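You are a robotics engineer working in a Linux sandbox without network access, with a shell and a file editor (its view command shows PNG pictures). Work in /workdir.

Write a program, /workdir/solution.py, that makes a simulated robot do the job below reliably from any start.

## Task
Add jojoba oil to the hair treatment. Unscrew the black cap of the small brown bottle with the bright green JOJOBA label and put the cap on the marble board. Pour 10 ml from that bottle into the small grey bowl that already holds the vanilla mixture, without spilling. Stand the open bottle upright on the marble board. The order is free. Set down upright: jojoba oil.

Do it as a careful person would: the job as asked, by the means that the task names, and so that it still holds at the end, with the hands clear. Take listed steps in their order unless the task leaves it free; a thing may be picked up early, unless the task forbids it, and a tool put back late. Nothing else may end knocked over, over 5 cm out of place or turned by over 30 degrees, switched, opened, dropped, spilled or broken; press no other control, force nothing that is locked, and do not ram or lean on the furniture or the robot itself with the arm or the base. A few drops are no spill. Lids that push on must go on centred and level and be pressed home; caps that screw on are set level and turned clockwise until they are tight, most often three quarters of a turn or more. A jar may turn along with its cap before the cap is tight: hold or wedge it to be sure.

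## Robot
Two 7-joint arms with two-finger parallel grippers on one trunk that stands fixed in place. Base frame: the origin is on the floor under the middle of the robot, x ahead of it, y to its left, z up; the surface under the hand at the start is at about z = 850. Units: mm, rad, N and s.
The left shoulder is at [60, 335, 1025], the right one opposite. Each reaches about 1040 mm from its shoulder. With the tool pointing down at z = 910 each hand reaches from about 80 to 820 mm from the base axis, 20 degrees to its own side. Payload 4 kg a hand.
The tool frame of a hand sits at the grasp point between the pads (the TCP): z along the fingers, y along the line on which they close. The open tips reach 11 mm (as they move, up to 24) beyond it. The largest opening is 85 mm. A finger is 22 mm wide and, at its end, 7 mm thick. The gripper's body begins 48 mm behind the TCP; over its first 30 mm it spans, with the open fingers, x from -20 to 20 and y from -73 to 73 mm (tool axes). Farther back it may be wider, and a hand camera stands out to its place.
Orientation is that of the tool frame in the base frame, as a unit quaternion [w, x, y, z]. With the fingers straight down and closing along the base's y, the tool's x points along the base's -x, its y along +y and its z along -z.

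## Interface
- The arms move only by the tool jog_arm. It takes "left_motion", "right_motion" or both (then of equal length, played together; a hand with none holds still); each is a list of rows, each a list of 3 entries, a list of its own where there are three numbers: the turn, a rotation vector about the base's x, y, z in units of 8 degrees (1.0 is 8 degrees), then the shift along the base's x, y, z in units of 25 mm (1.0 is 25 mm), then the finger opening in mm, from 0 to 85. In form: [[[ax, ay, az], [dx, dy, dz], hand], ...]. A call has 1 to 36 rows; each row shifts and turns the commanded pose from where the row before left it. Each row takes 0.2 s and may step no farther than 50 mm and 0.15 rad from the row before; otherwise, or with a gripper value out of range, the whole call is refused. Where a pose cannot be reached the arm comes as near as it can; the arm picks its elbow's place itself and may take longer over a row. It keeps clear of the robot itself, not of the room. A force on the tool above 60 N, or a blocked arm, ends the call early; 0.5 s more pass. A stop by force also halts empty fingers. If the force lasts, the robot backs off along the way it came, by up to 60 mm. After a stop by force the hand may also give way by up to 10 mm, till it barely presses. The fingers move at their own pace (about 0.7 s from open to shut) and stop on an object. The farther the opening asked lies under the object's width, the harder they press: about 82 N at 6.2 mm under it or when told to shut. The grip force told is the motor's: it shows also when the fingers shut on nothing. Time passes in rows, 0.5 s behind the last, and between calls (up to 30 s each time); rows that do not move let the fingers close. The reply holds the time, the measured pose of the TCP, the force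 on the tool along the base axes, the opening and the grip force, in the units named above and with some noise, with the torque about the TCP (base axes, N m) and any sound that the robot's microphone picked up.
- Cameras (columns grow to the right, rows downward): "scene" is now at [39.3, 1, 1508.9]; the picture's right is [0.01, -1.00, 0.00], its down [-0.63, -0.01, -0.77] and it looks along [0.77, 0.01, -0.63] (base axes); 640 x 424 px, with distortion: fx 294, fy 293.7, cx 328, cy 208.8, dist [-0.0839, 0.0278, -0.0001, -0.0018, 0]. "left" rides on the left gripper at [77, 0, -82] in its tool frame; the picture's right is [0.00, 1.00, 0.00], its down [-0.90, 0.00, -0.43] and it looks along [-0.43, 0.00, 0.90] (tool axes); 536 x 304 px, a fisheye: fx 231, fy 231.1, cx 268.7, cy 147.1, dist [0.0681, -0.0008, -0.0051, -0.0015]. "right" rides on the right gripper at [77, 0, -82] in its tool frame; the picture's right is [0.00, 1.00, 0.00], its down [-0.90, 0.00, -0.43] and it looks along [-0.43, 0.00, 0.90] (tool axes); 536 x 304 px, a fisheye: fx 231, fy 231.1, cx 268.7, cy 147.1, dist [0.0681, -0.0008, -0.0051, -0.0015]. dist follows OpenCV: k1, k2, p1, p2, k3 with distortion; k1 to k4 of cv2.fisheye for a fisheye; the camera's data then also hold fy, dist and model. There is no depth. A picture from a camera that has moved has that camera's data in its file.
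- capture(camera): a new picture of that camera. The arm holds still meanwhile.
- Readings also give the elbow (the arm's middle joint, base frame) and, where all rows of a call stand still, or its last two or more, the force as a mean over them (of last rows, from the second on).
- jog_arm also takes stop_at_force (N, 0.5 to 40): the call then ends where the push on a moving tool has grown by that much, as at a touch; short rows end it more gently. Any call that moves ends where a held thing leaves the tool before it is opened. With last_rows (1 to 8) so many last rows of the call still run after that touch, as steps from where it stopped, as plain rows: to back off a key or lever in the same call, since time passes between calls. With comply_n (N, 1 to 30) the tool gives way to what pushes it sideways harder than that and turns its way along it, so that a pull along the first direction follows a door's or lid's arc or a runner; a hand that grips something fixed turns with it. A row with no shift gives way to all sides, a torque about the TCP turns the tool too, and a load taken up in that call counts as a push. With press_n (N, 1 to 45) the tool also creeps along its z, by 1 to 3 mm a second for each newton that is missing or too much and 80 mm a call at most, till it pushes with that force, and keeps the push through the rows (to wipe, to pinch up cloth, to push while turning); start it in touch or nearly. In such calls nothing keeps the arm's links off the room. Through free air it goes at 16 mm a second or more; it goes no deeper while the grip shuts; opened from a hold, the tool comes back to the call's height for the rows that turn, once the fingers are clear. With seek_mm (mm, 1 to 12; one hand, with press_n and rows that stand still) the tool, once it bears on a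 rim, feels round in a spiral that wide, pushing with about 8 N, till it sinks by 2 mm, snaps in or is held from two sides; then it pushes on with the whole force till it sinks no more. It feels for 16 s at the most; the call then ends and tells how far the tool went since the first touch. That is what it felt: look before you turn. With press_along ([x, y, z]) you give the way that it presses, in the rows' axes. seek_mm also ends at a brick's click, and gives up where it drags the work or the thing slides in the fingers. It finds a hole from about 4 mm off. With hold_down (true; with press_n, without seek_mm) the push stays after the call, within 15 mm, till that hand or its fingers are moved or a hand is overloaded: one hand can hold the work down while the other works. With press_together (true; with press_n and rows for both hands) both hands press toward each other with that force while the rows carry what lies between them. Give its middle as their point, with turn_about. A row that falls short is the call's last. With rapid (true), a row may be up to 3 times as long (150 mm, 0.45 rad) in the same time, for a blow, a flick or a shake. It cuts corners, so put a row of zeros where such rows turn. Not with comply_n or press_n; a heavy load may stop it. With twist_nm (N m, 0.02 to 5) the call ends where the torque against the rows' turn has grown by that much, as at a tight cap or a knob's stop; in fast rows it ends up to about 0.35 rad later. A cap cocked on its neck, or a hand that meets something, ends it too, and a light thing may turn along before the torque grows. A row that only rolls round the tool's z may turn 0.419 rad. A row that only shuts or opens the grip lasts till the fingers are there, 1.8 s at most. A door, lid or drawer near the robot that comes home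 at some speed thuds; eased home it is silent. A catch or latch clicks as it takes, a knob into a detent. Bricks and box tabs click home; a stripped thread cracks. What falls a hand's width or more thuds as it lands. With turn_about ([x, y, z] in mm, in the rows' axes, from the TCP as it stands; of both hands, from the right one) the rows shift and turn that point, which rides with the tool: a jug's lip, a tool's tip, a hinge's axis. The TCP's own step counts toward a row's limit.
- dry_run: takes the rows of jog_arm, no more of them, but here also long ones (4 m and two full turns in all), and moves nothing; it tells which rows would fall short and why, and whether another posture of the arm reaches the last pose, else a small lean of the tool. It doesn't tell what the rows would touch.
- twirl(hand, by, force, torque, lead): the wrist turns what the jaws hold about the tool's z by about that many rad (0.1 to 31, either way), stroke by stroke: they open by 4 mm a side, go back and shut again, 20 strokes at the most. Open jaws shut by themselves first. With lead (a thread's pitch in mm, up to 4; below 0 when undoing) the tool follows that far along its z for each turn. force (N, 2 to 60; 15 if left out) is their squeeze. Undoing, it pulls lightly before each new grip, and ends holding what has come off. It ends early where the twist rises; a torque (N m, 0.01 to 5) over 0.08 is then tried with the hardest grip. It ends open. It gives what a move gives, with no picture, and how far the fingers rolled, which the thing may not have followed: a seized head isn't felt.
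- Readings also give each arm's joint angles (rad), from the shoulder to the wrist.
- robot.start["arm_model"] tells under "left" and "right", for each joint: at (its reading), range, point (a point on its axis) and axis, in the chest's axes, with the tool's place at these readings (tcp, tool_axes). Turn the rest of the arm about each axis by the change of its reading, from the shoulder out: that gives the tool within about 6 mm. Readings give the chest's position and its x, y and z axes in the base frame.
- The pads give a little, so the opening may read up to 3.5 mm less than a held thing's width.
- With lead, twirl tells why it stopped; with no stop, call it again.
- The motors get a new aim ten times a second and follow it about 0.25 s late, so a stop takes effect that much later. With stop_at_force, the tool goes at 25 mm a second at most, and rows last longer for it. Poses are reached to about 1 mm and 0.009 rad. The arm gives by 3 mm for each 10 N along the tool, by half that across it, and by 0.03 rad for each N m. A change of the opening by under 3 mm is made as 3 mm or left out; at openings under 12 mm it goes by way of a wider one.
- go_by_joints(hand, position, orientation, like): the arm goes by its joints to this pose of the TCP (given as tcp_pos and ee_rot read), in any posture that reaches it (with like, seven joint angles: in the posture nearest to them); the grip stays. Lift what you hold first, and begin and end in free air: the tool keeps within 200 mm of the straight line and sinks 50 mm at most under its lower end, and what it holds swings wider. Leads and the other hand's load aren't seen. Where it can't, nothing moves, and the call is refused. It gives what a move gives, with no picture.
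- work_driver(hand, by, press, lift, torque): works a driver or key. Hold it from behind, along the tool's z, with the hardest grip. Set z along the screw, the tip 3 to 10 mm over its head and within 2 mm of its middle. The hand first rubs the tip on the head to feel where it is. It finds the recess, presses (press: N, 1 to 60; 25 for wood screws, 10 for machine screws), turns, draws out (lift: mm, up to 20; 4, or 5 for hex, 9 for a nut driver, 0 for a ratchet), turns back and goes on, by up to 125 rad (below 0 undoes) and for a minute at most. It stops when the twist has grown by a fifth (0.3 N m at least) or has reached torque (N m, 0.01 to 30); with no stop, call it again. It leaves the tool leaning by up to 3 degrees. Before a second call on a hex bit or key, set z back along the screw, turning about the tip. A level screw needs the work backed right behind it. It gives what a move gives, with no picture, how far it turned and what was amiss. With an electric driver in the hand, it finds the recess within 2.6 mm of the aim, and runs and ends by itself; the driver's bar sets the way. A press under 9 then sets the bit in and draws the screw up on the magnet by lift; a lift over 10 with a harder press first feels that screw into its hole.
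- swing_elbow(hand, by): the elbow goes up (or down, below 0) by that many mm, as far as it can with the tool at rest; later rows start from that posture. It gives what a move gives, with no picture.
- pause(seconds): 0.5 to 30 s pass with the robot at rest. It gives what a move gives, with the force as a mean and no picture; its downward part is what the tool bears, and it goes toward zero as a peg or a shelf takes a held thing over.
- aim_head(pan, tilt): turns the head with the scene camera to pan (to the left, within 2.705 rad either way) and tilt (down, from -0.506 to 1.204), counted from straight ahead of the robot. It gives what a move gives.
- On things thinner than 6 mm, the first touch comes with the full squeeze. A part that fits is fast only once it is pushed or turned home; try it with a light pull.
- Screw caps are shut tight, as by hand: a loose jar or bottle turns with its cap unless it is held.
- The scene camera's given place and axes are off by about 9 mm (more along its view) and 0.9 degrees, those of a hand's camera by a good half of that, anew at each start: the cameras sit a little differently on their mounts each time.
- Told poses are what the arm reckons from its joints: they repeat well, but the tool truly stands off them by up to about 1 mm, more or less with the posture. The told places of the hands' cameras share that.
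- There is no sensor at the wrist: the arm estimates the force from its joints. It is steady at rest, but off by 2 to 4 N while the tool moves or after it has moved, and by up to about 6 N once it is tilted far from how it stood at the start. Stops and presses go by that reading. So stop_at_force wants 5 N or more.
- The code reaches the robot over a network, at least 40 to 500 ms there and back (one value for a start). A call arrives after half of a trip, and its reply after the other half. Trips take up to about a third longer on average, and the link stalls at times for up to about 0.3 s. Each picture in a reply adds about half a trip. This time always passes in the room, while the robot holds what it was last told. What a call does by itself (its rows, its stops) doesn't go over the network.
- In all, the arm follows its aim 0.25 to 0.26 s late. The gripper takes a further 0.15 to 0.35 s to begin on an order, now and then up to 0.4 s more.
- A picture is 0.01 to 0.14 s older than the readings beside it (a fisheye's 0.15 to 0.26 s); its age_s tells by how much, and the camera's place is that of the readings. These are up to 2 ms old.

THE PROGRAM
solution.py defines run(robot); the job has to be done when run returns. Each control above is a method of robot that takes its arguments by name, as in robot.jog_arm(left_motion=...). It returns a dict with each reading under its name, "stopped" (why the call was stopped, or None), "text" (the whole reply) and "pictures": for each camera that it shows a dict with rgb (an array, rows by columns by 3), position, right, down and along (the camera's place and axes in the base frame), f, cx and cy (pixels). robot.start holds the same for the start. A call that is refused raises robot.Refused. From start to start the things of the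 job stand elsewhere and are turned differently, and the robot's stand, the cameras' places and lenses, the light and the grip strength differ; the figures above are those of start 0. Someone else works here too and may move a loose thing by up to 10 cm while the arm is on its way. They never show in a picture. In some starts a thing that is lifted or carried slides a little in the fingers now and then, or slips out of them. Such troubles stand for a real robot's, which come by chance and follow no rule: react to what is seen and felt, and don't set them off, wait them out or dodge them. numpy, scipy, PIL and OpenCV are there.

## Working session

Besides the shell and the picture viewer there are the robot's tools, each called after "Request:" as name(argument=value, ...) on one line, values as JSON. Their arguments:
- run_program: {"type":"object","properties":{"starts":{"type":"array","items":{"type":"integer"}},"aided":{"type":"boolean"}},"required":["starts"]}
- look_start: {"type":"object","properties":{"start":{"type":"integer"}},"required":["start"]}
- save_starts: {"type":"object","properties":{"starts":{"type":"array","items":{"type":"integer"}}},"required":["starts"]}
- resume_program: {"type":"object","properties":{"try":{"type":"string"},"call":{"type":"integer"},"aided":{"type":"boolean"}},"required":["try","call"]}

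Start 0 reads:
clock: 0.0
left_tcp_pos: [437.7, 141.1, 1115.0]
left_ee_rot: [0.0, 0.0, 1.0, 0.001]
left_wrist_force: [0.0, 0.0, 0.0]
left_wrist_torque: [0.0, 0.0, 0.0]
left_gripper_width: 85.2
left_grasp_force: 0.0
left_joint angles: [0.026, 0.319, -0.634, 1.316, 0.188, 1.566, 2.503]
left_elbow: [189.0, 333.1, 1425.0]
right_tcp_pos: [352.5, -131.9, 1169.9]
right_ee_rot: [0.0, 0.001, 1.0, 0.0]
right_wrist_force: [0.0, 0.0, 0.0]
right_wrist_torque: [0.0, 0.0, 0.0]
right_gripper_width: 85.2
right_grasp_force: 0.0
right_joint angles: [0.548, 0.099, -0.051, 1.358, 0.005, 1.686, 2.543]
right_elbow: [98.0, -313.1, 1443.9]
chest position: [0.2, 0.1, 1024.8]
chest axes: [[1.0, -0.0002, 0.0], [0.0002, 1.0, 0.0], [0.0, 0.0, 1.0]]
head pan, tilt: [0.01, 0.688]
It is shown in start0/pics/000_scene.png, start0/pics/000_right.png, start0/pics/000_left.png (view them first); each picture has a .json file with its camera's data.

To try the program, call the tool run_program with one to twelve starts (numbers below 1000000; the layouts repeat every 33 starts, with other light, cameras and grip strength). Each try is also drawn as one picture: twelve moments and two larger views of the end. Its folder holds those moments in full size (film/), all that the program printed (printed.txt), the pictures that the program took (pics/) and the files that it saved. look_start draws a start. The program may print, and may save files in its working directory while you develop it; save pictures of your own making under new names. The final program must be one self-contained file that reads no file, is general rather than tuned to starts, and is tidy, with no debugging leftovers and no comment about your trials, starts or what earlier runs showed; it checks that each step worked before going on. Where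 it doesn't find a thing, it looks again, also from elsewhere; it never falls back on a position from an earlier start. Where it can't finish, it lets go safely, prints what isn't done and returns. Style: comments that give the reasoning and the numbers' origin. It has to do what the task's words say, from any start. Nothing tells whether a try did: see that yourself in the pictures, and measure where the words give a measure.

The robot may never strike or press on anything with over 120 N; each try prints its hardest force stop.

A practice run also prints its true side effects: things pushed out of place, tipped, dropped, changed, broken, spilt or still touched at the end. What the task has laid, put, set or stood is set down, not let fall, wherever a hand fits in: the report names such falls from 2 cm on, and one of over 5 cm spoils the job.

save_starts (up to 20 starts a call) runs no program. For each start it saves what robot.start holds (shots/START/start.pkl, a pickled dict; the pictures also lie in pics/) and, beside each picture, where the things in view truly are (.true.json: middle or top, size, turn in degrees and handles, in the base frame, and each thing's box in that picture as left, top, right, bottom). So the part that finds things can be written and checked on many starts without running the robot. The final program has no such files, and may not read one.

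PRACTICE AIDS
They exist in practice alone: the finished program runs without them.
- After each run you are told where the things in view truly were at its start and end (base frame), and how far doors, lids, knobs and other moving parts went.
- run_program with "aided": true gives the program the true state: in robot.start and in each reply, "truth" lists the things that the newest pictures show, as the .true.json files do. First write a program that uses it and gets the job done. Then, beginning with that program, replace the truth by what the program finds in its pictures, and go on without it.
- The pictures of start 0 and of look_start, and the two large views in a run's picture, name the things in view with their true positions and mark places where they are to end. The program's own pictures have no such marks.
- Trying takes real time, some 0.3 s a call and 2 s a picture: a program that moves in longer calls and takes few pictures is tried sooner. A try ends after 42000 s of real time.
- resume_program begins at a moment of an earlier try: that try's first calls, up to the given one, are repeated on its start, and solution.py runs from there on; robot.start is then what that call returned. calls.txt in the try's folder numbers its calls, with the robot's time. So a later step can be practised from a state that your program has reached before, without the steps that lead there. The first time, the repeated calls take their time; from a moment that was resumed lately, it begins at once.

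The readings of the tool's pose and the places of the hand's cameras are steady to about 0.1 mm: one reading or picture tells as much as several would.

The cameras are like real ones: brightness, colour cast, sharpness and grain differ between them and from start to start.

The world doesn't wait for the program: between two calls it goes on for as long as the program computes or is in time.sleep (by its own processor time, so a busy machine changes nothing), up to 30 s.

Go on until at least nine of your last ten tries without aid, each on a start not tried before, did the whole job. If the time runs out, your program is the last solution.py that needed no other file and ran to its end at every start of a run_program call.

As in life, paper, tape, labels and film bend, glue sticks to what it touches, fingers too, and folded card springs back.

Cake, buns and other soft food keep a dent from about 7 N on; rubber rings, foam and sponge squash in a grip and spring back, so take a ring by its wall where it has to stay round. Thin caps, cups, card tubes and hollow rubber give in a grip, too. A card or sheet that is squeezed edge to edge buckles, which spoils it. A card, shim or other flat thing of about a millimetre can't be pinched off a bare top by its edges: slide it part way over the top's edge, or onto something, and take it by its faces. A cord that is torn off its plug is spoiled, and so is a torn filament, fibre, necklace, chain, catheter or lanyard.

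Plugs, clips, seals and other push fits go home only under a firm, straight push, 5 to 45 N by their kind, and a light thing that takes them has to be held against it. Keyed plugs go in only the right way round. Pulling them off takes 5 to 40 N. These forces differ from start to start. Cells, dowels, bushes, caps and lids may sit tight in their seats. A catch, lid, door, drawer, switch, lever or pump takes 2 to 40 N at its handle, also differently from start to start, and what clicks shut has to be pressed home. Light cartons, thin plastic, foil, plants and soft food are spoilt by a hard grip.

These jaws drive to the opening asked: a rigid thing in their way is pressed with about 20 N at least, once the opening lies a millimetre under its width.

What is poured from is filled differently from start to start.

```bash
cd /workdir; ls -laR . | head -50; for f in start0/pics/*.json; do echo $f; cat $f; echo; done; nproc; free -g; python3 -c "import cv2, scipy, numpy; print(cv2.__version__, scipy.__version__, numpy.__version__)"
```

```text
.:
total 16
drwxr-xr-x  4 agent agent 4096 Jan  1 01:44 .
drwxr-xr-x 22 root  root  4096 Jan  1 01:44 ..
drwxr-xr-x  2 agent agent 4096 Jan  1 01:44 pics
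drwxr-xr-x  3 agent agent 4096 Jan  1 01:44 start0

./pics:
total 8
drwxr-xr-x 2 agent agent 4096 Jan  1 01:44 .
drwxr-xr-x 4 agent agent 4096 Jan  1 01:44 ..

./start0:
total 12
drwxr-xr-x 3 agent agent 4096 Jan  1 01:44 .
drwxr-xr-x 4 agent agent 4096 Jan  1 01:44 ..
drwxr-xr-x 2 agent agent 4096 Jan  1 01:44 pics

./start0/pics:
total 860
drwxr-xr-x 2 agent agent   4096 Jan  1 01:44 .
drwxr-xr-x 3 agent agent   4096 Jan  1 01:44 ..
-rw-r--r-- 1 agent agent    269 Jan  1  1970 000_left.json
-rw-r--r-- 1 agent agent 255689 Jan  1  1970 000_left.png
-rw-r--r-- 1 agent agent    270 Jan  1  1970 000_right.json
-rw-r--r-- 1 agent agent 239506 Jan  1  1970 000_right.png
-rw-r--r-- 1 agent agent    268 Jan  1  1970 000_scene.json
-rw-r--r-- 1 agent agent 358772 Jan  1  1970 000_scene.png
start0/pics/000_left.json
{"position": [361.3, 141.9, 1196.4], "right": [-0.0007, 1.0, 0.0016], "down": [0.9025, -0.0, 0.4309], "along": [0.4309, 0.0017, -0.9024], "f": 231.0, "cx": 268.7, "cy": 147.1, "fy": 231.1, "dist": [0.0681, -0.0008, -0.0051, -0.0015], "model": "fisheye", "age_s": 0.182}
start0/pics/000_right.json
{"position": [275.3, -132.0, 1252.2], "right": [-0.0, 1.0, 0.0004], "down": [0.9026, -0.0002, 0.4305], "along": [0.4305, 0.0003, -0.9026], "f": 231.0, "cx": 268.7, "cy": 147.1, "fy": 231.1, "dist": [0.0681, -0.0008, -0.0051, -0.0015], "model": "fisheye", "age_s": 0.204}
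start0/pics/000_scene.json
{"position": [39.3, 1.0, 1508.9], "right": [0.0098, -1.0, 0.0], "down": [-0.6344, -0.0062, -0.773], "along": [0.773, 0.0076, -0.6344], "f": 294.0, "cx": 328.0, "cy": 208.8, "fy": 293.7, "dist": [-0.0839, 0.0278, -0.0001, -0.0018, 0], "model": "radial", "age_s": 0.039}
2
               total        used        free      shared  buff/cache   available
Mem:               3           0           3           0           0           3
Swap:              0           0           0
4.12.0 1.16.1 2.3.5
```

View /workdir/start0/pics/000_scene.png

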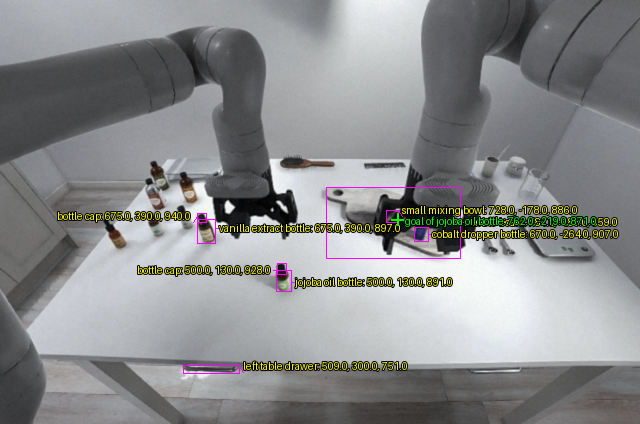

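View /workdir/start0/pics/000_right.png

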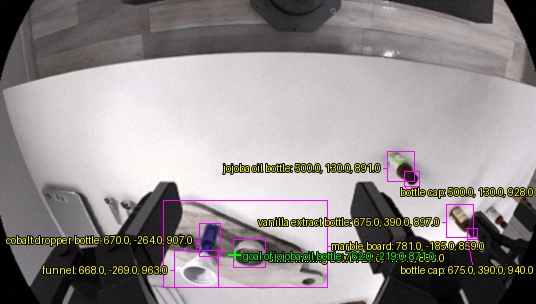

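View /workdir/start0/pics/000_left.png

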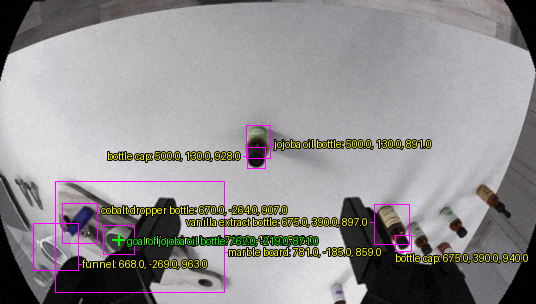

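Request:
save_starts(starts=[0,1,2,3,4,5,6,7,8,9,10,11,12,13,14,15,16,17,18,19])

```text
shots/0: start.pkl, pics/000_scene.true.json, pics/000_right.true.json, pics/000_left.true.json
shots/1: start.pkl, pics/000_scene.true.json, pics/000_right.true.json, pics/000_left.true.json
shots/2: start.pkl, pics/000_scene.true.json, pics/000_right.true.json, pics/000_left.true.json
shots/3: start.pkl, pics/000_scene.true.json, pics/000_right.true.json, pics/000_left.true.json
shots/4: start.pkl, pics/000_scene.true.json, pics/000_right.true.json, pics/000_left.true.json
shots/5: start.pkl, pics/000_scene.true.json, pics/000_right.true.json, pics/000_left.true.json
shots/6: start.pkl, pics/000_scene.true.json, pics/000_right.true.json, pics/000_left.true.json
shots/7: start.pkl, pics/000_scene.true.json, pics/000_right.true.json, pics/000_left.true.json
shots/8: start.pkl, pics/000_scene.true.json, pics/000_right.true.json, pics/000_left.true.json
shots/9: start.pkl, pics/000_scene.true.json, pics/000_right.true.json, pics/000_left.true.json
shots/10: start.pkl, pics/000_scene.true.json, pics/000_right.true.json, pics/000_left.true.json
shots/11: start.pkl, pics/000_scene.true.json, pics/000_right.true.json, pics/000_left.true.json
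shots/12: start.pkl, pics/000_scene.true.json, pics/000_right.true.json, pics/000_left.true.json
shots/13: start.pkl, pics/000_scene.true.json, pics/000_right.true.json, pics/000_left.true.json
shots/14: start.pkl, pics/000_scene.true.json, pics/000_right.true.json, pics/000_left.true.json
shots/15: start.pkl, pics/000_scene.true.json, pics/000_right.true.json, pics/000_left.true.json
shots/16: start.pkl, pics/000_scene.true.json, pics/000_right.true.json, pics/000_left.true.json
shots/17: start.pkl, pics/000_scene.true.json, pics/000_right.true.json, pics/000_left.true.json
shots/18: start.pkl, pics/000_scene.true.json, pics/000_right.true.json, pics/000_left.true.json
shots/19: start.pkl, pics/000_scene.true.json, pics/000_right.true.json, pics/000_left.true.json
```

Request:
save_starts(starts=[20,21,22,23,24,25,26,27,28,29,30,31,32])

```text
shots/20: start.pkl, pics/000_scene.true.json, pics/000_right.true.json, pics/000_left.true.json
shots/21: start.pkl, pics/000_scene.true.json, pics/000_right.true.json, pics/000_left.true.json
shots/22: start.pkl, pics/000_scene.true.json, pics/000_right.true.json, pics/000_left.true.json
shots/23: start.pkl, pics/000_scene.true.json, pics/000_right.true.json, pics/000_left.true.json
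shots/24: start.pkl, pics/000_scene.true.json, pics/000_right.true.json, pics/000_left.true.json
shots/25: start.pkl, pics/000_scene.true.json, pics/000_right.true.json, pics/000_left.true.json
shots/26: start.pkl, pics/000_scene.true.json, pics/000_right.true.json, pics/000_left.true.json
shots/27: start.pkl, pics/000_scene.true.json, pics/000_right.true.json, pics/000_left.true.json
shots/28: start.pkl, pics/000_scene.true.json, pics/000_right.true.json, pics/000_left.true.json
shots/29: start.pkl, pics/000_scene.true.json, pics/000_right.true.json, pics/000_left.true.json
shots/30: start.pkl, pics/000_scene.true.json, pics/000_right.true.json, pics/000_left.true.json
shots/31: start.pkl, pics/000_scene.true.json, pics/000_right.true.json, pics/000_left.true.json
shots/32: start.pkl, pics/000_scene.true.json, pics/000_right.true.json, pics/000_left.true.json
```

```bash
cd /workdir; ls -R shots/0; cat shots/0/pics/000_scene.true.json; python3 -c "
import pickle
d=pickle.load(open('shots/0/start.pkl','rb'))
for k,v in d.items():
    if k=='pictures':
        for c,p in v.items(): print(c,{a:(b if a!='rgb' else b.shape) for a,b in p.items()})
    else: print(k,':',v)
"
```

```text
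shots/0:
pics
start.pkl

shots/0/pics:
000_left.json
000_left.png
000_left.true.json
000_right.json
000_right.png
000_right.true.json
000_scene.json
000_scene.png
000_scene.true.json
{"time_s": 0.0, "things": [{"name": "jojoba oil bottle", "centre": [500.0, 130.0, 891.0], "size": [34.0, 34.0, 82.0], "yaw": -90.0, "tilt": 0, "foot_top_z": [850.0, 932.0], "box": [276, 270, 291, 291]}, {"name": "marble board", "centre": [781.0, -185.0, 859.0], "size": [462.0, 289.0, 18.0], "yaw": -102.0, "tilt": 0, "foot_top_z": [850.0, 868.0], "box": [326, 187, 460, 258]}, {"name": "small mixing bowl", "centre": [728.0, -178.0, 886.0], "size": [75.0, 73.0, 36.0], "yaw": -102.0, "tilt": 0, "foot_top_z": [868.0, 904.0], "box": [386, 210, 398, 222]}, {"name": "bottle cap", "centre": [500.0, 130.0, 928.0], "size": [23.0, 22.0, 14.0], "yaw": -90.0, "tilt": 0, "foot_top_z": [920.0, 935.0], "box": [277, 263, 286, 274]}, {"name": "bottle cap", "centre": [675.0, 390.0, 940.0], "size": [23.0, 22.0, 14.0], "yaw": -72.0, "tilt": 0, "foot_top_z": [933.0, 947.0], "box": [197, 213, 206, 222]}, {"name": "funnel", "centre": [668.0, -269.0, 963.0], "size": [82.0, 69.0, 76.0], "yaw": -113.0, "tilt": 0, "foot_top_z": [925.0, 1000.0]}, {"name": "left table drawer", "centre": [509.0, 300.0, 751.0], "handles": [[313.0, 300.0, 765.0]], "moves": "slides", "axis": [-1.0, 0.0, 0.0], "now": 0.0, "shut_open": [0.0, 320.0], "box": [183, 365, 239, 373]}, {"name": "vanilla extract bottle", "centre": [675.0, 390.0, 897.0], "size": [39.0, 39.0, 94.0], "yaw": -72.0, "tilt": 0, "foot_top_z": [850.0, 944.0], "box": [197, 219, 215, 243]}, {"name": "cobalt dropper bottle", "centre": [670.0, -264.0, 907.0], "size": [32.0, 32.0, 79.0], "yaw": -102.0, "tilt": 0, "foot_top_z": [868.0, 947.0], "box": [414, 227, 428, 241]}]}stopped :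 None
text : clock: 0.0
left_tcp_pos: [437.7, 141.1, 1115.0]
left_ee_rot: [0.0, 0.0, 1.0, 0.001]
left_wrist_force: [0.0, 0.0, 0.0]
left_wrist_torque: [0.0, 0.0, 0.0]
left_gripper_width: 85.2
left_grasp_force: 0.0
left_joint angles: [0.026, 0.319, -0.634, 1.316, 0.188, 1.566, 2.503]
left_elbow: [189.0, 333.1, 1425.0]
right_tcp_pos: [352.5, -131.9, 1169.9]
right_ee_rot: [0.0, 0.001, 1.0, 0.0]
right_wrist_force: [0.0, 0.0, 0.0]
right_wrist_torque: [0.0, 0.0, 0.0]
right_gripper_width: 85.2
right_grasp_force: 0.0
right_joint angles: [0.548, 0.099, -0.051, 1.358, 0.005, 1.686, 2.543]
right_elbow: [98.0, -313.1, 1443.9]
chest position: [0.2, 0.1, 1024.8]
chest axes: [[1.0, -0.0002, 0.0], [0.0002, 1.0, 0.0], [0.0, 0.0, 1.0]]
head pan, tilt: [0.01, 0.688]
clock : 0.0
left_tcp_pos : [437.7, 141.1, 1115.0]
left_ee_rot : [0.0, 0.0, 1.0, 0.001]
left_wrist_force : [0.0, 0.0, 0.0]
left_wrist_torque : [0.0, 0.0, 0.0]
left_gripper_width : 85.2
left_grasp_force : 0.0
left_joint angles : [0.026, 0.319, -0.634, 1.316, 0.188, 1.566, 2.503]
left_elbow : [189.0, 333.1, 1425.0]
right_tcp_pos : [352.5, -131.9, 1169.9]
right_ee_rot : [0.0, 0.001, 1.0, 0.0]
right_wrist_force : [0.0, 0.0, 0.0]
right_wrist_torque : [0.0, 0.0, 0.0]
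right_gripper_width : 85.2
right_grasp_force : 0.0
right_joint angles : [0.548, 0.099, -0.051, 1.358, 0.005, 1.686, 2.543]
right_elbow : [98.0, -313.1, 1443.9]
chest position : [0.2, 0.1, 1024.8]
chest axes : [[1.0, -0.0002, 0.0], [0.0002, 1.0, 0.0], [0.0, 0.0, 1.0]]
head pan, tilt : [0.01, 0.688]
scene {'position': array([3.9300e+01, 1.0000e+00, 1.5089e+03]), 'right': array([ 0.0098, -1.    ,  0.    ]), 'down': array([-0.6344, -0.0062, -0.773 ]), 'along': array([ 0.773 ,  0.0076, -0.6344]), 'f': 294.0, 'cx': 328.0, 'cy': 208.8, 'fy': 293.7, 'dist': array([-0.0839,  0.0278, -0.0001, -0.0018,  0.    ]), 'model': 'radial', 'age_s': 0.039, 'rgb': (424, 640, 3)}
right {'position': array([ 275.3, -132. , 1252.2]), 'right': array([-0.e+00,  1.e+00,  4.e-04]), 'down': array([ 9.026e-01, -2.000e-04,  4.305e-01]), 'along': array([ 4.305e-01,  3.000e-04, -9.026e-01]), 'f': 231.0, 'cx': 268.7, 'cy': 147.1, 'fy': 231.1, 'dist': array([ 0.0681, -0.0008, -0.0051, -0.0015]), 'model': 'fisheye', 'age_s': 0.204, 'rgb': (304, 536, 3)}
left {'position': array([ 361.3,  141.9, 1196.4]), 'right': array([-7.0e-04,  1.0e+00,  1.6e-03]), 'down': array([ 0.9025, -0.    ,  0.4309]), 'along': array([ 0.4309,  0.0017, -0.9024]), 'f': 231.0, 'cx': 268.7, 'cy': 147.1, 'fy': 231.1, 'dist': array([ 0.0681, -0.0008, -0.0051, -0.0015]), 'model': 'fisheye', 'age_s': 0.182, 'rgb': (304, 536, 3)}
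arm_model : {'left': {'at': [0.02705, 0.31992, -0.63408, 1.31615, 0.18815, 1.56504, 2.50367], 'range': [[-3.05433, 3.05433], [-2.19911, 2.19911], [-3.05433, 3.05433], [0.03491, 2.53073], [-3.05433, 3.05433], [-2.04204, 2.04204], [-3.05433, 3.05433]], 'point': [[60.0, 330.0, -128.4], [60.1, 335.4, 0.0], [126.5, 340.0, 199.7], [188.9, 333.1, 400.6], [352.7, 204.0, 400.5], [437.7, 140.8, 399.8], [437.6, 140.8, 232.4]], 'axis': [[0.0, 0.0, -1.0], [0.027, 0.9996, 0.0], [0.3144, -0.0085, 0.9492], [0.5839, 0.7901, -0.1864], [0.8035, -0.5953, -0.0062], [0.5953, 0.8035, 0.0008], [0.0001, 0.0009, -1.0]], 'slides': [False, False, False, False, False, False, False], 'tcp': [437.6, 141.0, 90.3], 'tool_axes': [[-1.0, -0.0004, -0.0001], [-0.0004, 1.0, 0.0009], [0.0001, 0.0009, -1.0]]}, 'right': {'at': [0.54873, 0.09913, -0.04974, 1.35717, 0.00524, 1.68581, 2.54329], 'range': [[-3.05433, 3.05433], [-2.19911, 2.19911], [-3.05433, 3.05433], [0.03491, 2.53073], [-3.05433, 3.05433], [-2.04204, 2.04204], [-3.05433, 3.05433]], 'point': [[60.0, -330.0, -128.4], [62.8, -334.6, 0.0], [83.9, -329.2, 209.3], [98.1, -313.0, 418.7], [265.7, -191.2, 442.6], [352.5, -131.9, 454.7], [352.4, -131.8, 287.3]], 'axis': [[0.0, 0.0, 1.0], [-0.5216, 0.8532, 0.0], [-0.0845, -0.0516, -0.9951], [-0.5632, 0.8263, 0.0049], [-0.8212, -0.559, -0.1144], [-0.5627, 0.8267, -0.0003], [0.0002, 0.0005, 1.0]], 'slides': [False, False, False, False, False, False, False], 'tcp': [352.4, -131.9, 145.2], 'tool_axes': [[-1.0, 0.0007, 0.0002], [0.0007, 1.0, -0.0005], [-0.0002, -0.0005, -1.0]]}}
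```

```bash
cd /workdir; cat > tab.py <<'E'
import json,pickle,glob
for s in range(33):
    d=pickle.load(open(f'shots/{s}/start.pkl','rb'))
    T={}
    for c in ['scene','left','right']:
        for t in json.load(open(f'shots/{s}/pics/000_{c}.true.json'))['things']:
            T[(t['name'],tuple(t.get('centre',[])))]=t
    print('==',s,'L',d['left_tcp_pos'],'R',d['right_tcp_pos'],'head',d['head pan, tilt'],'chest',d['chest position'], d['chest axes'][0])
    for k,t in sorted(T.items()):
        if 'drawer' in k[0]: continue
        print('   ',t['name'],t['centre'],t.get('size'),t.get('yaw'),t.get('foot_top_z'))
E
python3 tab.py | head -150
```

```text
== 0 L [437.7, 141.1, 1115.0] R [352.5, -131.9, 1169.9] head [0.01, 0.688] chest [0.2, 0.1, 1024.8] [1.0, -0.0002, 0.0]
    bottle cap [500.0, 130.0, 928.0] [23.0, 22.0, 14.0] -90.0 [920.0, 935.0]
    bottle cap [675.0, 390.0, 940.0] [23.0, 22.0, 14.0] -72.0 [933.0, 947.0]
    cobalt dropper bottle [670.0, -264.0, 907.0] [32.0, 32.0, 79.0] -102.0 [868.0, 947.0]
    funnel [668.0, -269.0, 963.0] [82.0, 69.0, 76.0] -113.0 [925.0, 1000.0]
    jojoba oil bottle [500.0, 130.0, 891.0] [34.0, 34.0, 82.0] -90.0 [850.0, 932.0]
    marble board [781.0, -185.0, 859.0] [462.0, 289.0, 18.0] -102.0 [850.0, 868.0]
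    small mixing bowl [728.0, -178.0, 886.0] [75.0, 73.0, 36.0] -102.0 [868.0, 904.0]
    vanilla extract bottle [675.0, 390.0, 897.0] [39.0, 39.0, 94.0] -72.0 [850.0, 944.0]
== 1 L [346.9, 145.3, 1191.0] R [389.8, -243.3, 1147.7] head [-0.244, 0.801] chest [-0.0, 0.2, 1024.7] [1.0, 0.0, 0.0]
    bottle cap [600.0, 80.0, 928.0] [23.0, 22.0, 14.0] -90.0 [920.0, 935.0]
    funnel [768.0, -295.0, 963.0] [82.0, 69.0, 76.0] 11.0 [925.0, 1000.0]
    jojoba oil bottle [600.0, 80.0, 891.0] [34.0, 34.0, 82.0] -90.0 [850.0, 932.0]
    marble board [636.0, -248.0, 859.0] [462.0, 289.0, 18.0] 22.0 [850.0, 868.0]
    small mixing bowl [659.0, -296.0, 886.0] [75.0, 73.0, 36.0] 22.0 [868.0, 904.0]
    tablespoon measure [732.0, -209.0, 871.0] [117.0, 41.0, 21.0] 138.0 [850.0, 893.0]
== 2 L [439.5, 135.9, 1114.5] R [378.7, -260.9, 1191.3] head [-0.314, 0.829] chest [0.0, -0.1, 1024.9] [1.0, -0.0002, 0.0]
    bottle cap [550.0, 30.0, 928.0] [23.0, 22.0, 14.0] -90.0 [920.0, 935.0]
    bottle cap [725.0, 290.0, 940.0] [23.0, 22.0, 14.0] -72.0 [933.0, 947.0]
    dropper [643.0, -98.0, 876.0] [23.0, 22.0, 76.0] 100.0 [859.0, 893.0]
    funnel [734.0, -154.0, 963.0] [82.0, 69.0, 76.0] 81.0 [925.0, 1000.0]
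    jojoba oil bottle [550.0, 30.0, 891.0] [34.0, 34.0, 82.0] -90.0 [850.0, 932.0]
    marble board [643.0, -261.0, 859.0] [462.0, 289.0, 18.0] 91.0 [850.0, 868.0]
    small mixing bowl [697.0, -256.0, 886.0] [75.0, 73.0, 36.0] 91.0 [868.0, 904.0]
    tablespoon measure [641.0, -157.0, 871.0] [117.0, 41.0, 21.0] -153.0 [850.0, 893.0]
    vanilla extract bottle [725.0, 290.0, 897.0] [39.0, 39.0, 94.0] -72.0 [850.0, 944.0]
== 3 L [434.2, 151.2, 1115.3] R [321.1, -195.5, 1220.8] head [-0.298, 0.717] chest [0.1, 0.1, 1025.0] [1.0, -0.0002, 0.0]
    bottle cap [500.0, 80.0, 928.0] [23.0, 22.0, 14.0] -90.0 [920.0, 935.0]
    bottle cap [675.0, 340.0, 940.0] [23.0, 22.0, 14.0] -72.0 [933.0, 947.0]
    bottle cap [730.0, 430.0, 925.0] [23.0, 22.0, 14.0] -78.0 [918.0, 932.0]
    jojoba oil bottle [500.0, 80.0, 891.0] [34.0, 34.0, 82.0] -90.0 [850.0, 932.0]
    marble board [769.0, -269.0, 859.0] [462.0, 289.0, 18.0] -13.0 [850.0, 868.0]
    small mixing bowl [761.0, -322.0, 886.0] [75.0, 73.0, 36.0] -13.0 [868.0, 904.0]
    vanilla extract bottle [675.0, 340.0, 897.0] [39.0, 39.0, 94.0] -72.0 [850.0, 944.0]
== 4 L [366.5, 85.9, 1157.7] R [374.6, -265.8, 1198.5] head [-0.382, 0.904] chest [-0.1, -0.0, 1024.9] [1.0, -0.0002, 0.0]
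    bottle cap [550.0, 30.0, 928.0] [23.0, 22.0, 14.0] -90.0 [920.0, 935.0]
    jojoba oil bottle [550.0, 30.0, 891.0] [34.0, 34.0, 82.0] -90.0 [850.0, 932.0]
    marble board [673.0, -316.0, 859.0] [462.0, 289.0, 18.0] 23.0 [850.0, 868.0]
    small mixing bowl [698.0, -363.0, 886.0] [75.0, 73.0, 36.0] 23.0 [868.0, 904.0]
== 5 L [340.8, 159.5, 1205.9] R [343.1, -153.3, 1202.5] head [-0.279, 0.895] chest [-0.1, -0.3, 1024.9] [1.0, -0.0002, 0.0]
    bottle cap [500.0, 80.0, 928.0] [23.0, 22.0, 14.0] -90.0 [920.0, 935.0]
    dropper [590.0, -56.0, 876.0] [23.0, 22.0, 76.0] 110.0 [859.0, 893.0]
    funnel [690.0, -94.0, 963.0] [82.0, 69.0, 76.0] 91.0 [925.0, 1000.0]
    jojoba oil bottle [500.0, 80.0, 891.0] [34.0, 34.0, 82.0] -90.0 [850.0, 932.0]
    marble board [621.0, -217.0, 859.0] [462.0, 289.0, 18.0] 101.0 [850.0, 868.0]
    small mixing bowl [672.0, -202.0, 886.0] [75.0, 73.0, 36.0] 101.0 [868.0, 904.0]
    tablespoon measure [599.0, -114.0, 871.0] [117.0, 41.0, 21.0] -142.0 [850.0, 893.0]
== 6 L [329.1, 182.6, 1193.1] R [415.8, -195.9, 1165.6] head [-0.347, 0.948] chest [0.1, -0.1, 1024.8] [1.0, -0.0002, 0.0]
    bottle cap [500.0, 130.0, 928.0] [23.0, 22.0, 14.0] -90.0 [920.0, 935.0]
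    cobalt dropper bottle [719.0, -232.0, 907.0] [32.0, 32.0, 79.0] -94.0 [868.0, 947.0]
    funnel [717.0, -237.0, 963.0] [82.0, 69.0, 76.0] -105.0 [925.0, 1000.0]
    jojoba oil bottle [500.0, 130.0, 891.0] [34.0, 34.0, 82.0] -90.0 [850.0, 932.0]
    marble board [818.0, -138.0, 859.0] [462.0, 289.0, 18.0] -94.0 [850.0, 868.0]
    small mixing bowl [764.0, -138.0, 886.0] [75.0, 73.0, 36.0] -94.0 [868.0, 904.0]
== 7 L [437.3, 143.1, 1115.4] R [325.2, -189.4, 1188.3] head [-0.466, 0.981] chest [0.0, 0.1, 1024.8] [1.0, -0.0002, 0.0]
    bottle cap [500.0, 80.0, 928.0] [23.0, 22.0, 14.0] -90.0 [920.0, 935.0]
    bottle cap [675.0, 340.0, 940.0] [23.0, 22.0, 14.0] -72.0 [933.0, 947.0]
    jojoba oil bottle [500.0, 80.0, 891.0] [34.0, 34.0, 82.0] -90.0 [850.0, 932.0]
    marble board [791.0, -182.0, 859.0] [462.0, 289.0, 18.0] -61.0 [850.0, 868.0]
    small mixing bowl [746.0, -212.0, 886.0] [75.0, 73.0, 36.0] -61.0 [868.0, 904.0]
    vanilla extract bottle [675.0, 340.0, 897.0] [39.0, 39.0, 94.0] -72.0 [850.0, 944.0]
== 8 L [348.6, 142.9, 1179.0] R [422.1, -180.0, 1137.9] head [-0.031, 0.771] chest [-0.0, -0.0, 1024.8] [1.0, -0.0002, 0.0]
    bottle cap [500.0, 30.0, 928.0] [23.0, 22.0, 14.0] -90.0 [920.0, 935.0]
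    bottle cap [675.0, 290.0, 940.0] [23.0, 22.0, 14.0] -72.0 [933.0, 947.0]
    cobalt dropper bottle [717.0, -166.0, 907.0] [32.0, 32.0, 79.0] -91.0 [868.0, 947.0]
    funnel [716.0, -172.0, 963.0] [82.0, 69.0, 76.0] -101.0 [925.0, 1000.0]
    jojoba oil bottle [500.0, 30.0, 891.0] [34.0, 34.0, 82.0] -90.0 [850.0, 932.0]
    marble board [811.0, -67.0, 859.0] [462.0, 289.0, 18.0] -91.0 [850.0, 868.0]
    small mixing bowl [757.0, -71.0, 886.0] [75.0, 73.0, 36.0] -91.0 [868.0, 904.0]
== 9 L [432.7, 154.4, 1144.8] R [302.6, -223.7, 1227.8] head [-0.438, 0.895] chest [-0.2, 0.1, 1024.9] [1.0, -0.0002, 0.0]
    bottle cap [600.0, 30.0, 928.0] [23.0, 22.0, 14.0] -90.0 [920.0, 935.0]
    bottle cap [775.0, 290.0, 940.0] [23.0, 22.0, 14.0] -72.0 [933.0, 947.0]
    jojoba oil bottle [600.0, 30.0, 891.0] [34.0, 34.0, 82.0] -90.0 [850.0, 932.0]
    marble board [694.0, -270.0, 859.0] [462.0, 289.0, 18.0] 24.0 [850.0, 868.0]
    small mixing bowl [719.0, -317.0, 886.0] [75.0, 73.0, 36.0] 24.0 [868.0, 904.0]
    vanilla extract bottle [775.0, 290.0, 897.0] [39.0, 39.0, 94.0] -72.0 [850.0, 944.0]
== 10 L [364.2, 93.9, 1182.7] R [393.2, -238.2, 1139.1] head [-0.318, 0.831] chest [0.1, -0.1, 1024.8] [1.0, 0.0, 0.0]
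    bottle cap [600.0, 30.0, 928.0] [23.0, 22.0, 14.0] -90.0 [920.0, 935.0]
    jojoba oil bottle [600.0, 30.0, 891.0] [34.0, 34.0, 82.0] -90.0 [850.0, 932.0]
    marble board [728.0, -241.0, 859.0] [462.0, 289.0, 18.0] 94.0 [850.0, 868.0]
    small mixing bowl [781.0, -233.0, 886.0] [75.0, 73.0, 36.0] 94.0 [868.0, 904.0]
    tablespoon measure [719.0, -136.0, 871.0] [117.0, 41.0, 21.0] -149.0 [850.0, 893.0]
== 11 L [422.6, 180.9, 1114.9] R [339.8, -161.0, 1216.4] head [0.017, 1.03] chest [-0.0, -0.0, 1024.8] [1.0, -0.0002, 0.0]
    bottle cap [500.0, 130.0, 928.0] [23.0, 22.0, 14.0] -90.0 [920.0, 935.0]
    bottle cap [675.0, 390.0, 940.0] [23.0, 22.0, 14.0] -72.0 [933.0, 947.0]
    cobalt dropper bottle [651.0, -225.0, 907.0] [32.0, 32.0, 79.0] -3.0 [868.0, 947.0]
    funnel [656.0, -226.0, 963.0] [82.0, 69.0, 76.0] -13.0 [925.0, 1000.0]
    jojoba oil bottle [500.0, 130.0, 891.0] [34.0, 34.0, 82.0] -90.0 [850.0, 932.0]
    marble board [555.0, -128.0, 859.0] [462.0, 289.0, 18.0] -3.0 [850.0, 868.0]
    small mixing bowl [556.0, -182.0, 886.0] [75.0, 73.0, 36.0] -3.0 [868.0, 904.0]
    vanilla extract bottle [675.0, 390.0, 897.0] [39.0, 39.0, 94.0] -72.0 [850.0, 944.0]
== 12 L [322.0, 193.8, 1211.4] R [365.5, -89.2, 1193.2] head [0.185, 0.703] chest [-0.2, -0.1, 1024.8] [1.0, -0.0002, 0.0]
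    bottle cap [550.0, 130.0, 928.0] [23.0, 22.0, 14.0] -90.0 [920.0, 935.0]
    cobalt dropper bottle [559.0, -42.0, 907.0] [32.0, 32.0, 79.0] 179.0 [868.0, 947.0]
    dropper [495.0, -130.0, 876.0] [23.0, 22.0, 76.0] -172.0 [859.0, 893.0]
    funnel [554.0, -41.0, 963.0] [82.0, 69.0, 76.0] 169.0 [925.0, 1000.0]
    jojoba oil bottle [550.0, 130.0, 891.0] [34.0, 34.0, 82.0] -90.0 [850.0, 932.0]
    left bulb wall of the blue bottle [486.0, -81.0, 884.0] None None None
    marble board [659.0, -135.0, 859.0] [462.0, 289.0, 18.0] 179.0 [850.0, 868.0]
    small mixing bowl [655.0, -81.0, 886.0] [75.0, 73.0, 36.0] 179.0 [868.0, 904.0]
    tablespoon measure [554.0, -134.0, 871.0] [117.0, 41.0, 21.0] -64.0 [850.0, 893.0]
== 13 L [415.9, 196.1, 1115.2] R [366.0, -85.0, 1176.5] head [0.11, 0.841] chest [0.0, 0.0, 1024.7] [1.0, -0.0002, 0.0]
    bottle cap [550.0, 130.0, 928.0] [23.0, 22.0, 14.0] -90.0 [920.0, 935.0]
    cobalt dropper bottle [515.0, -9.0, 907.0] [32.0, 32.0, 79.0] -171.0 [868.0, 947.0]
    dropper [466.0, -107.0, 876.0] [23.0, 22.0, 76.0] -163.0 [859.0, 893.0]
    funnel [509.0, -9.0, 963.0] [82.0, 69.0, 76.0] 178.0 [925.0, 1000.0]
    jojoba oil bottle [550.0, 130.0, 891.0] [34.0, 34.0, 82.0] -90.0 [850.0, 932.0]
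    left bulb wall of the blue bottle [449.0, -60.0, 884.0] None None None
    marble board [628.0, -84.0, 859.0] [462.0, 289.0, 18.0] -171.0 [850.0, 868.0]
    right bulb wall of the blue bottle [454.0, -59.0, 884.0] None None None
    small mixing bowl [616.0, -32.0, 886.0] [75.0, 73.0, 36.0] -171.0 [868.0, 904.0]
    tablespoon measure [525.0, -101.0, 871.0] [117.0, 41.0, 21.0] -55.0 [850.0, 893.0]
    vanilla extract bottle [725.0, 390.0, 897.0] [39.0, 39.0, 94.0] -72.0 [850.0, 944.0]
== 14 L [352.9, 130.0, 1159.6] R [346.6, -145.8, 1193.7] head [-0.18, 0.607] chest [-0.1, 0.0, 1024.9] [1.0, -0.0002, 0.0]
    bottle cap [600.0, 80.0, 928.0] [23.0, 22.0, 14.0] -90.0 [920.0, 935.0]
    jojoba oil bottle [600.0, 80.0, 891.0] [34.0, 34.0, 82.0] -90.0 [850.0, 932.0]
    marble board [956.0, -97.0, 859.0] [462.0, 289.0, 18.0] -79.0 [850.0, 868.0]
    small mixing bowl [905.0, -111.0, 886.0] [75.0, 73.0, 36.0] -79.0 [868.0, 904.0]
== 15 L [447.8, 103.3, 1115.2] R [396.5, -232.6, 1136.4] head [-0.023, 0.92] chest [0.0, -0.0, 1024.7] [1.0, 0.0, 0.0]
    bottle cap [600.0, 30.0, 928.0] [23.0, 22.0, 14.0] -90.0 [920.0, 935.0]
    bottle cap [775.0, 290.0, 940.0] [23.0, 22.0, 14.0] -72.0 [933.0, 947.0]
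    cobalt dropper bottle [727.0, -273.0, 907.0] [32.0, 32.0, 79.0] -7.0 [868.0, 947.0]
    funnel [732.0, -275.0, 963.0] [82.0, 69.0, 76.0] -17.0 [925.0, 1000.0]
    jojoba oil bottle [600.0, 30.0, 891.0] [34.0, 34.0, 82.0] -90.0 [850.0, 932.0]
    marble board [637.0, -171.0, 859.0] [462.0, 289.0, 18.0] -7.0 [850.0, 868.0]
    small mixing bowl [636.0, -224.0, 886.0] [75.0, 73.0, 36.0] -7.0 [868.0, 904.0]
    tablespoon measure [742.0, -182.0, 871.0] [117.0, 41.0, 21.0] 110.0 [850.0, 893.0]
    vanilla extract bottle [775.0, 290.0, 897.0] [39.0, 39.0, 94.0] -72.0 [850.0, 944.0]
== 16 L [343.1, 154.6, 1209.3] R [354.7, -124.7, 1204.0] head [-0.415, 0.757] chest [0.1, -0.1, 1024.8] [1.0, -0.0002, 0.0]
    bottle cap [550.0, 80.0, 928.0] [23.0, 22.0, 14.0] -90.0 [920.0, 935.0]
    funnel [721.0, -222.0, 963.0] [82.0, 69.0, 76.0] -97.0 [925.0, 1000.0]
    jojoba oil bottle [550.0, 80.0, 891.0] [34.0, 34.0, 82.0] -90.0 [850.0, 932.0]
    marble board [807.0, -111.0, 859.0] [462.0, 289.0, 18.0] -87.0 [850.0, 868.0]
    small mixing bowl [754.0, -118.0, 886.0] [75.0, 73.0, 36.0] -87.0 [868.0, 904.0]
== 17 L [404.1, 219.6, 1115.2] R [416.9, -193.8, 1115.8] head [-0.024, 0.649] chest [0.0, 0.1, 1024.8] [1.0, -0.0002, 0.0]
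    bottle cap [500.0, 80.0, 928.0] [23.0, 22.0, 14.0] -90.0 [920.0, 935.0]
    bottle cap [675.0, 340.0, 940.0] [23.0, 22.0, 14.0] -72.0 [933.0, 947.0]
    bottle cap [730.0, 430.0, 925.0] [23.0, 22.0, 14.0] -78.0 [918.0, 932.0]
    cobalt dropper bottle [790.0, -112.0, 907.0] [32.0, 32.0, 79.0] -88.0 [868.0, 947.0]
    funnel [790.0, -118.0, 963.0] [82.0, 69.0, 76.0] -98.0 [925.0, 1000.0]
    jojoba oil bottle [500.0, 80.0, 891.0] [34.0, 34.0, 82.0] -90.0 [850.0, 932.0]
    marble board [877.0, -8.0, 859.0] [462.0, 289.0, 18.0] -88.0 [850.0, 868.0]
    small mixing bowl [824.0, -14.0, 886.0] [75.0, 73.0, 36.0] -88.0 [868.0, 904.0]
    vanilla extract bottle [675.0, 340.0, 897.0] [39.0, 39.0, 94.0] -72.0 [850.0, 944.0]
== 18 L [346.2, 146.8, 1176.6] R [389.9, -243.8, 1115.2] head [-0.222, 0.81] chest [0.2, -0.0, 1024.8] [1.0, 0.0, 0.0]
    bottle cap [550.0, 80.0, 928.0] [23.0, 22.0, 14.0] -90.0 [920.0, 935.0]
    funnel [804.0, -312.0, 963.0] [82.0, 69.0, 76.0] -3.0 [925.0, 1000.0]
    jojoba oil bottle [550.0, 80.0, 891.0] [34.0, 34.0, 82.0] -90.0 [850.0, 932.0]
    marble board [687.0, -234.0, 859.0] [462.0, 289.0, 18.0] 7.0 [850.0, 868.0]
    small mixing bowl [698.0, -286.0, 886.0] [75.0, 73.0, 36.0] 7.0 [868.0, 904.0]
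```

```bash
cd /workdir; cat > mont.py <<'E'
import sys,cv2,numpy as np
def mont(files,out,cols=3,scale=1.0):
    ims=[cv2.imread(f) for f in files]
    h=max(i.shape[0] for i in ims);w=max(i.shape[1] for i in ims)
    rows=(len(ims)+cols-1)//cols
    M=np.zeros((rows*h,cols*w,3),np.uint8)
    for k,i in enumerate(ims):
        M[k//cols*h:k//cols*h+i.shape[0],k%cols*w:k%cols*w+i.shape[1]]=i
    if scale!=1: M=cv2.resize(M,None,fx=scale,fy=scale,interpolation=cv2.INTER_AREA if scale<1 else cv2.INTER_CUBIC)
    cv2.imwrite(out,M)
if __name__=='__main__':
    mont(sys.argv[4:],sys.argv[1],int(sys.argv[2]),float(sys.argv[3]))
E
mkdir -p tmp; python3 mont.py tmp/m.png 3 1 shots/{0,1,2,3,4,5,6,7,8}/pics/000_scene.png
```

```text
(no output)
```

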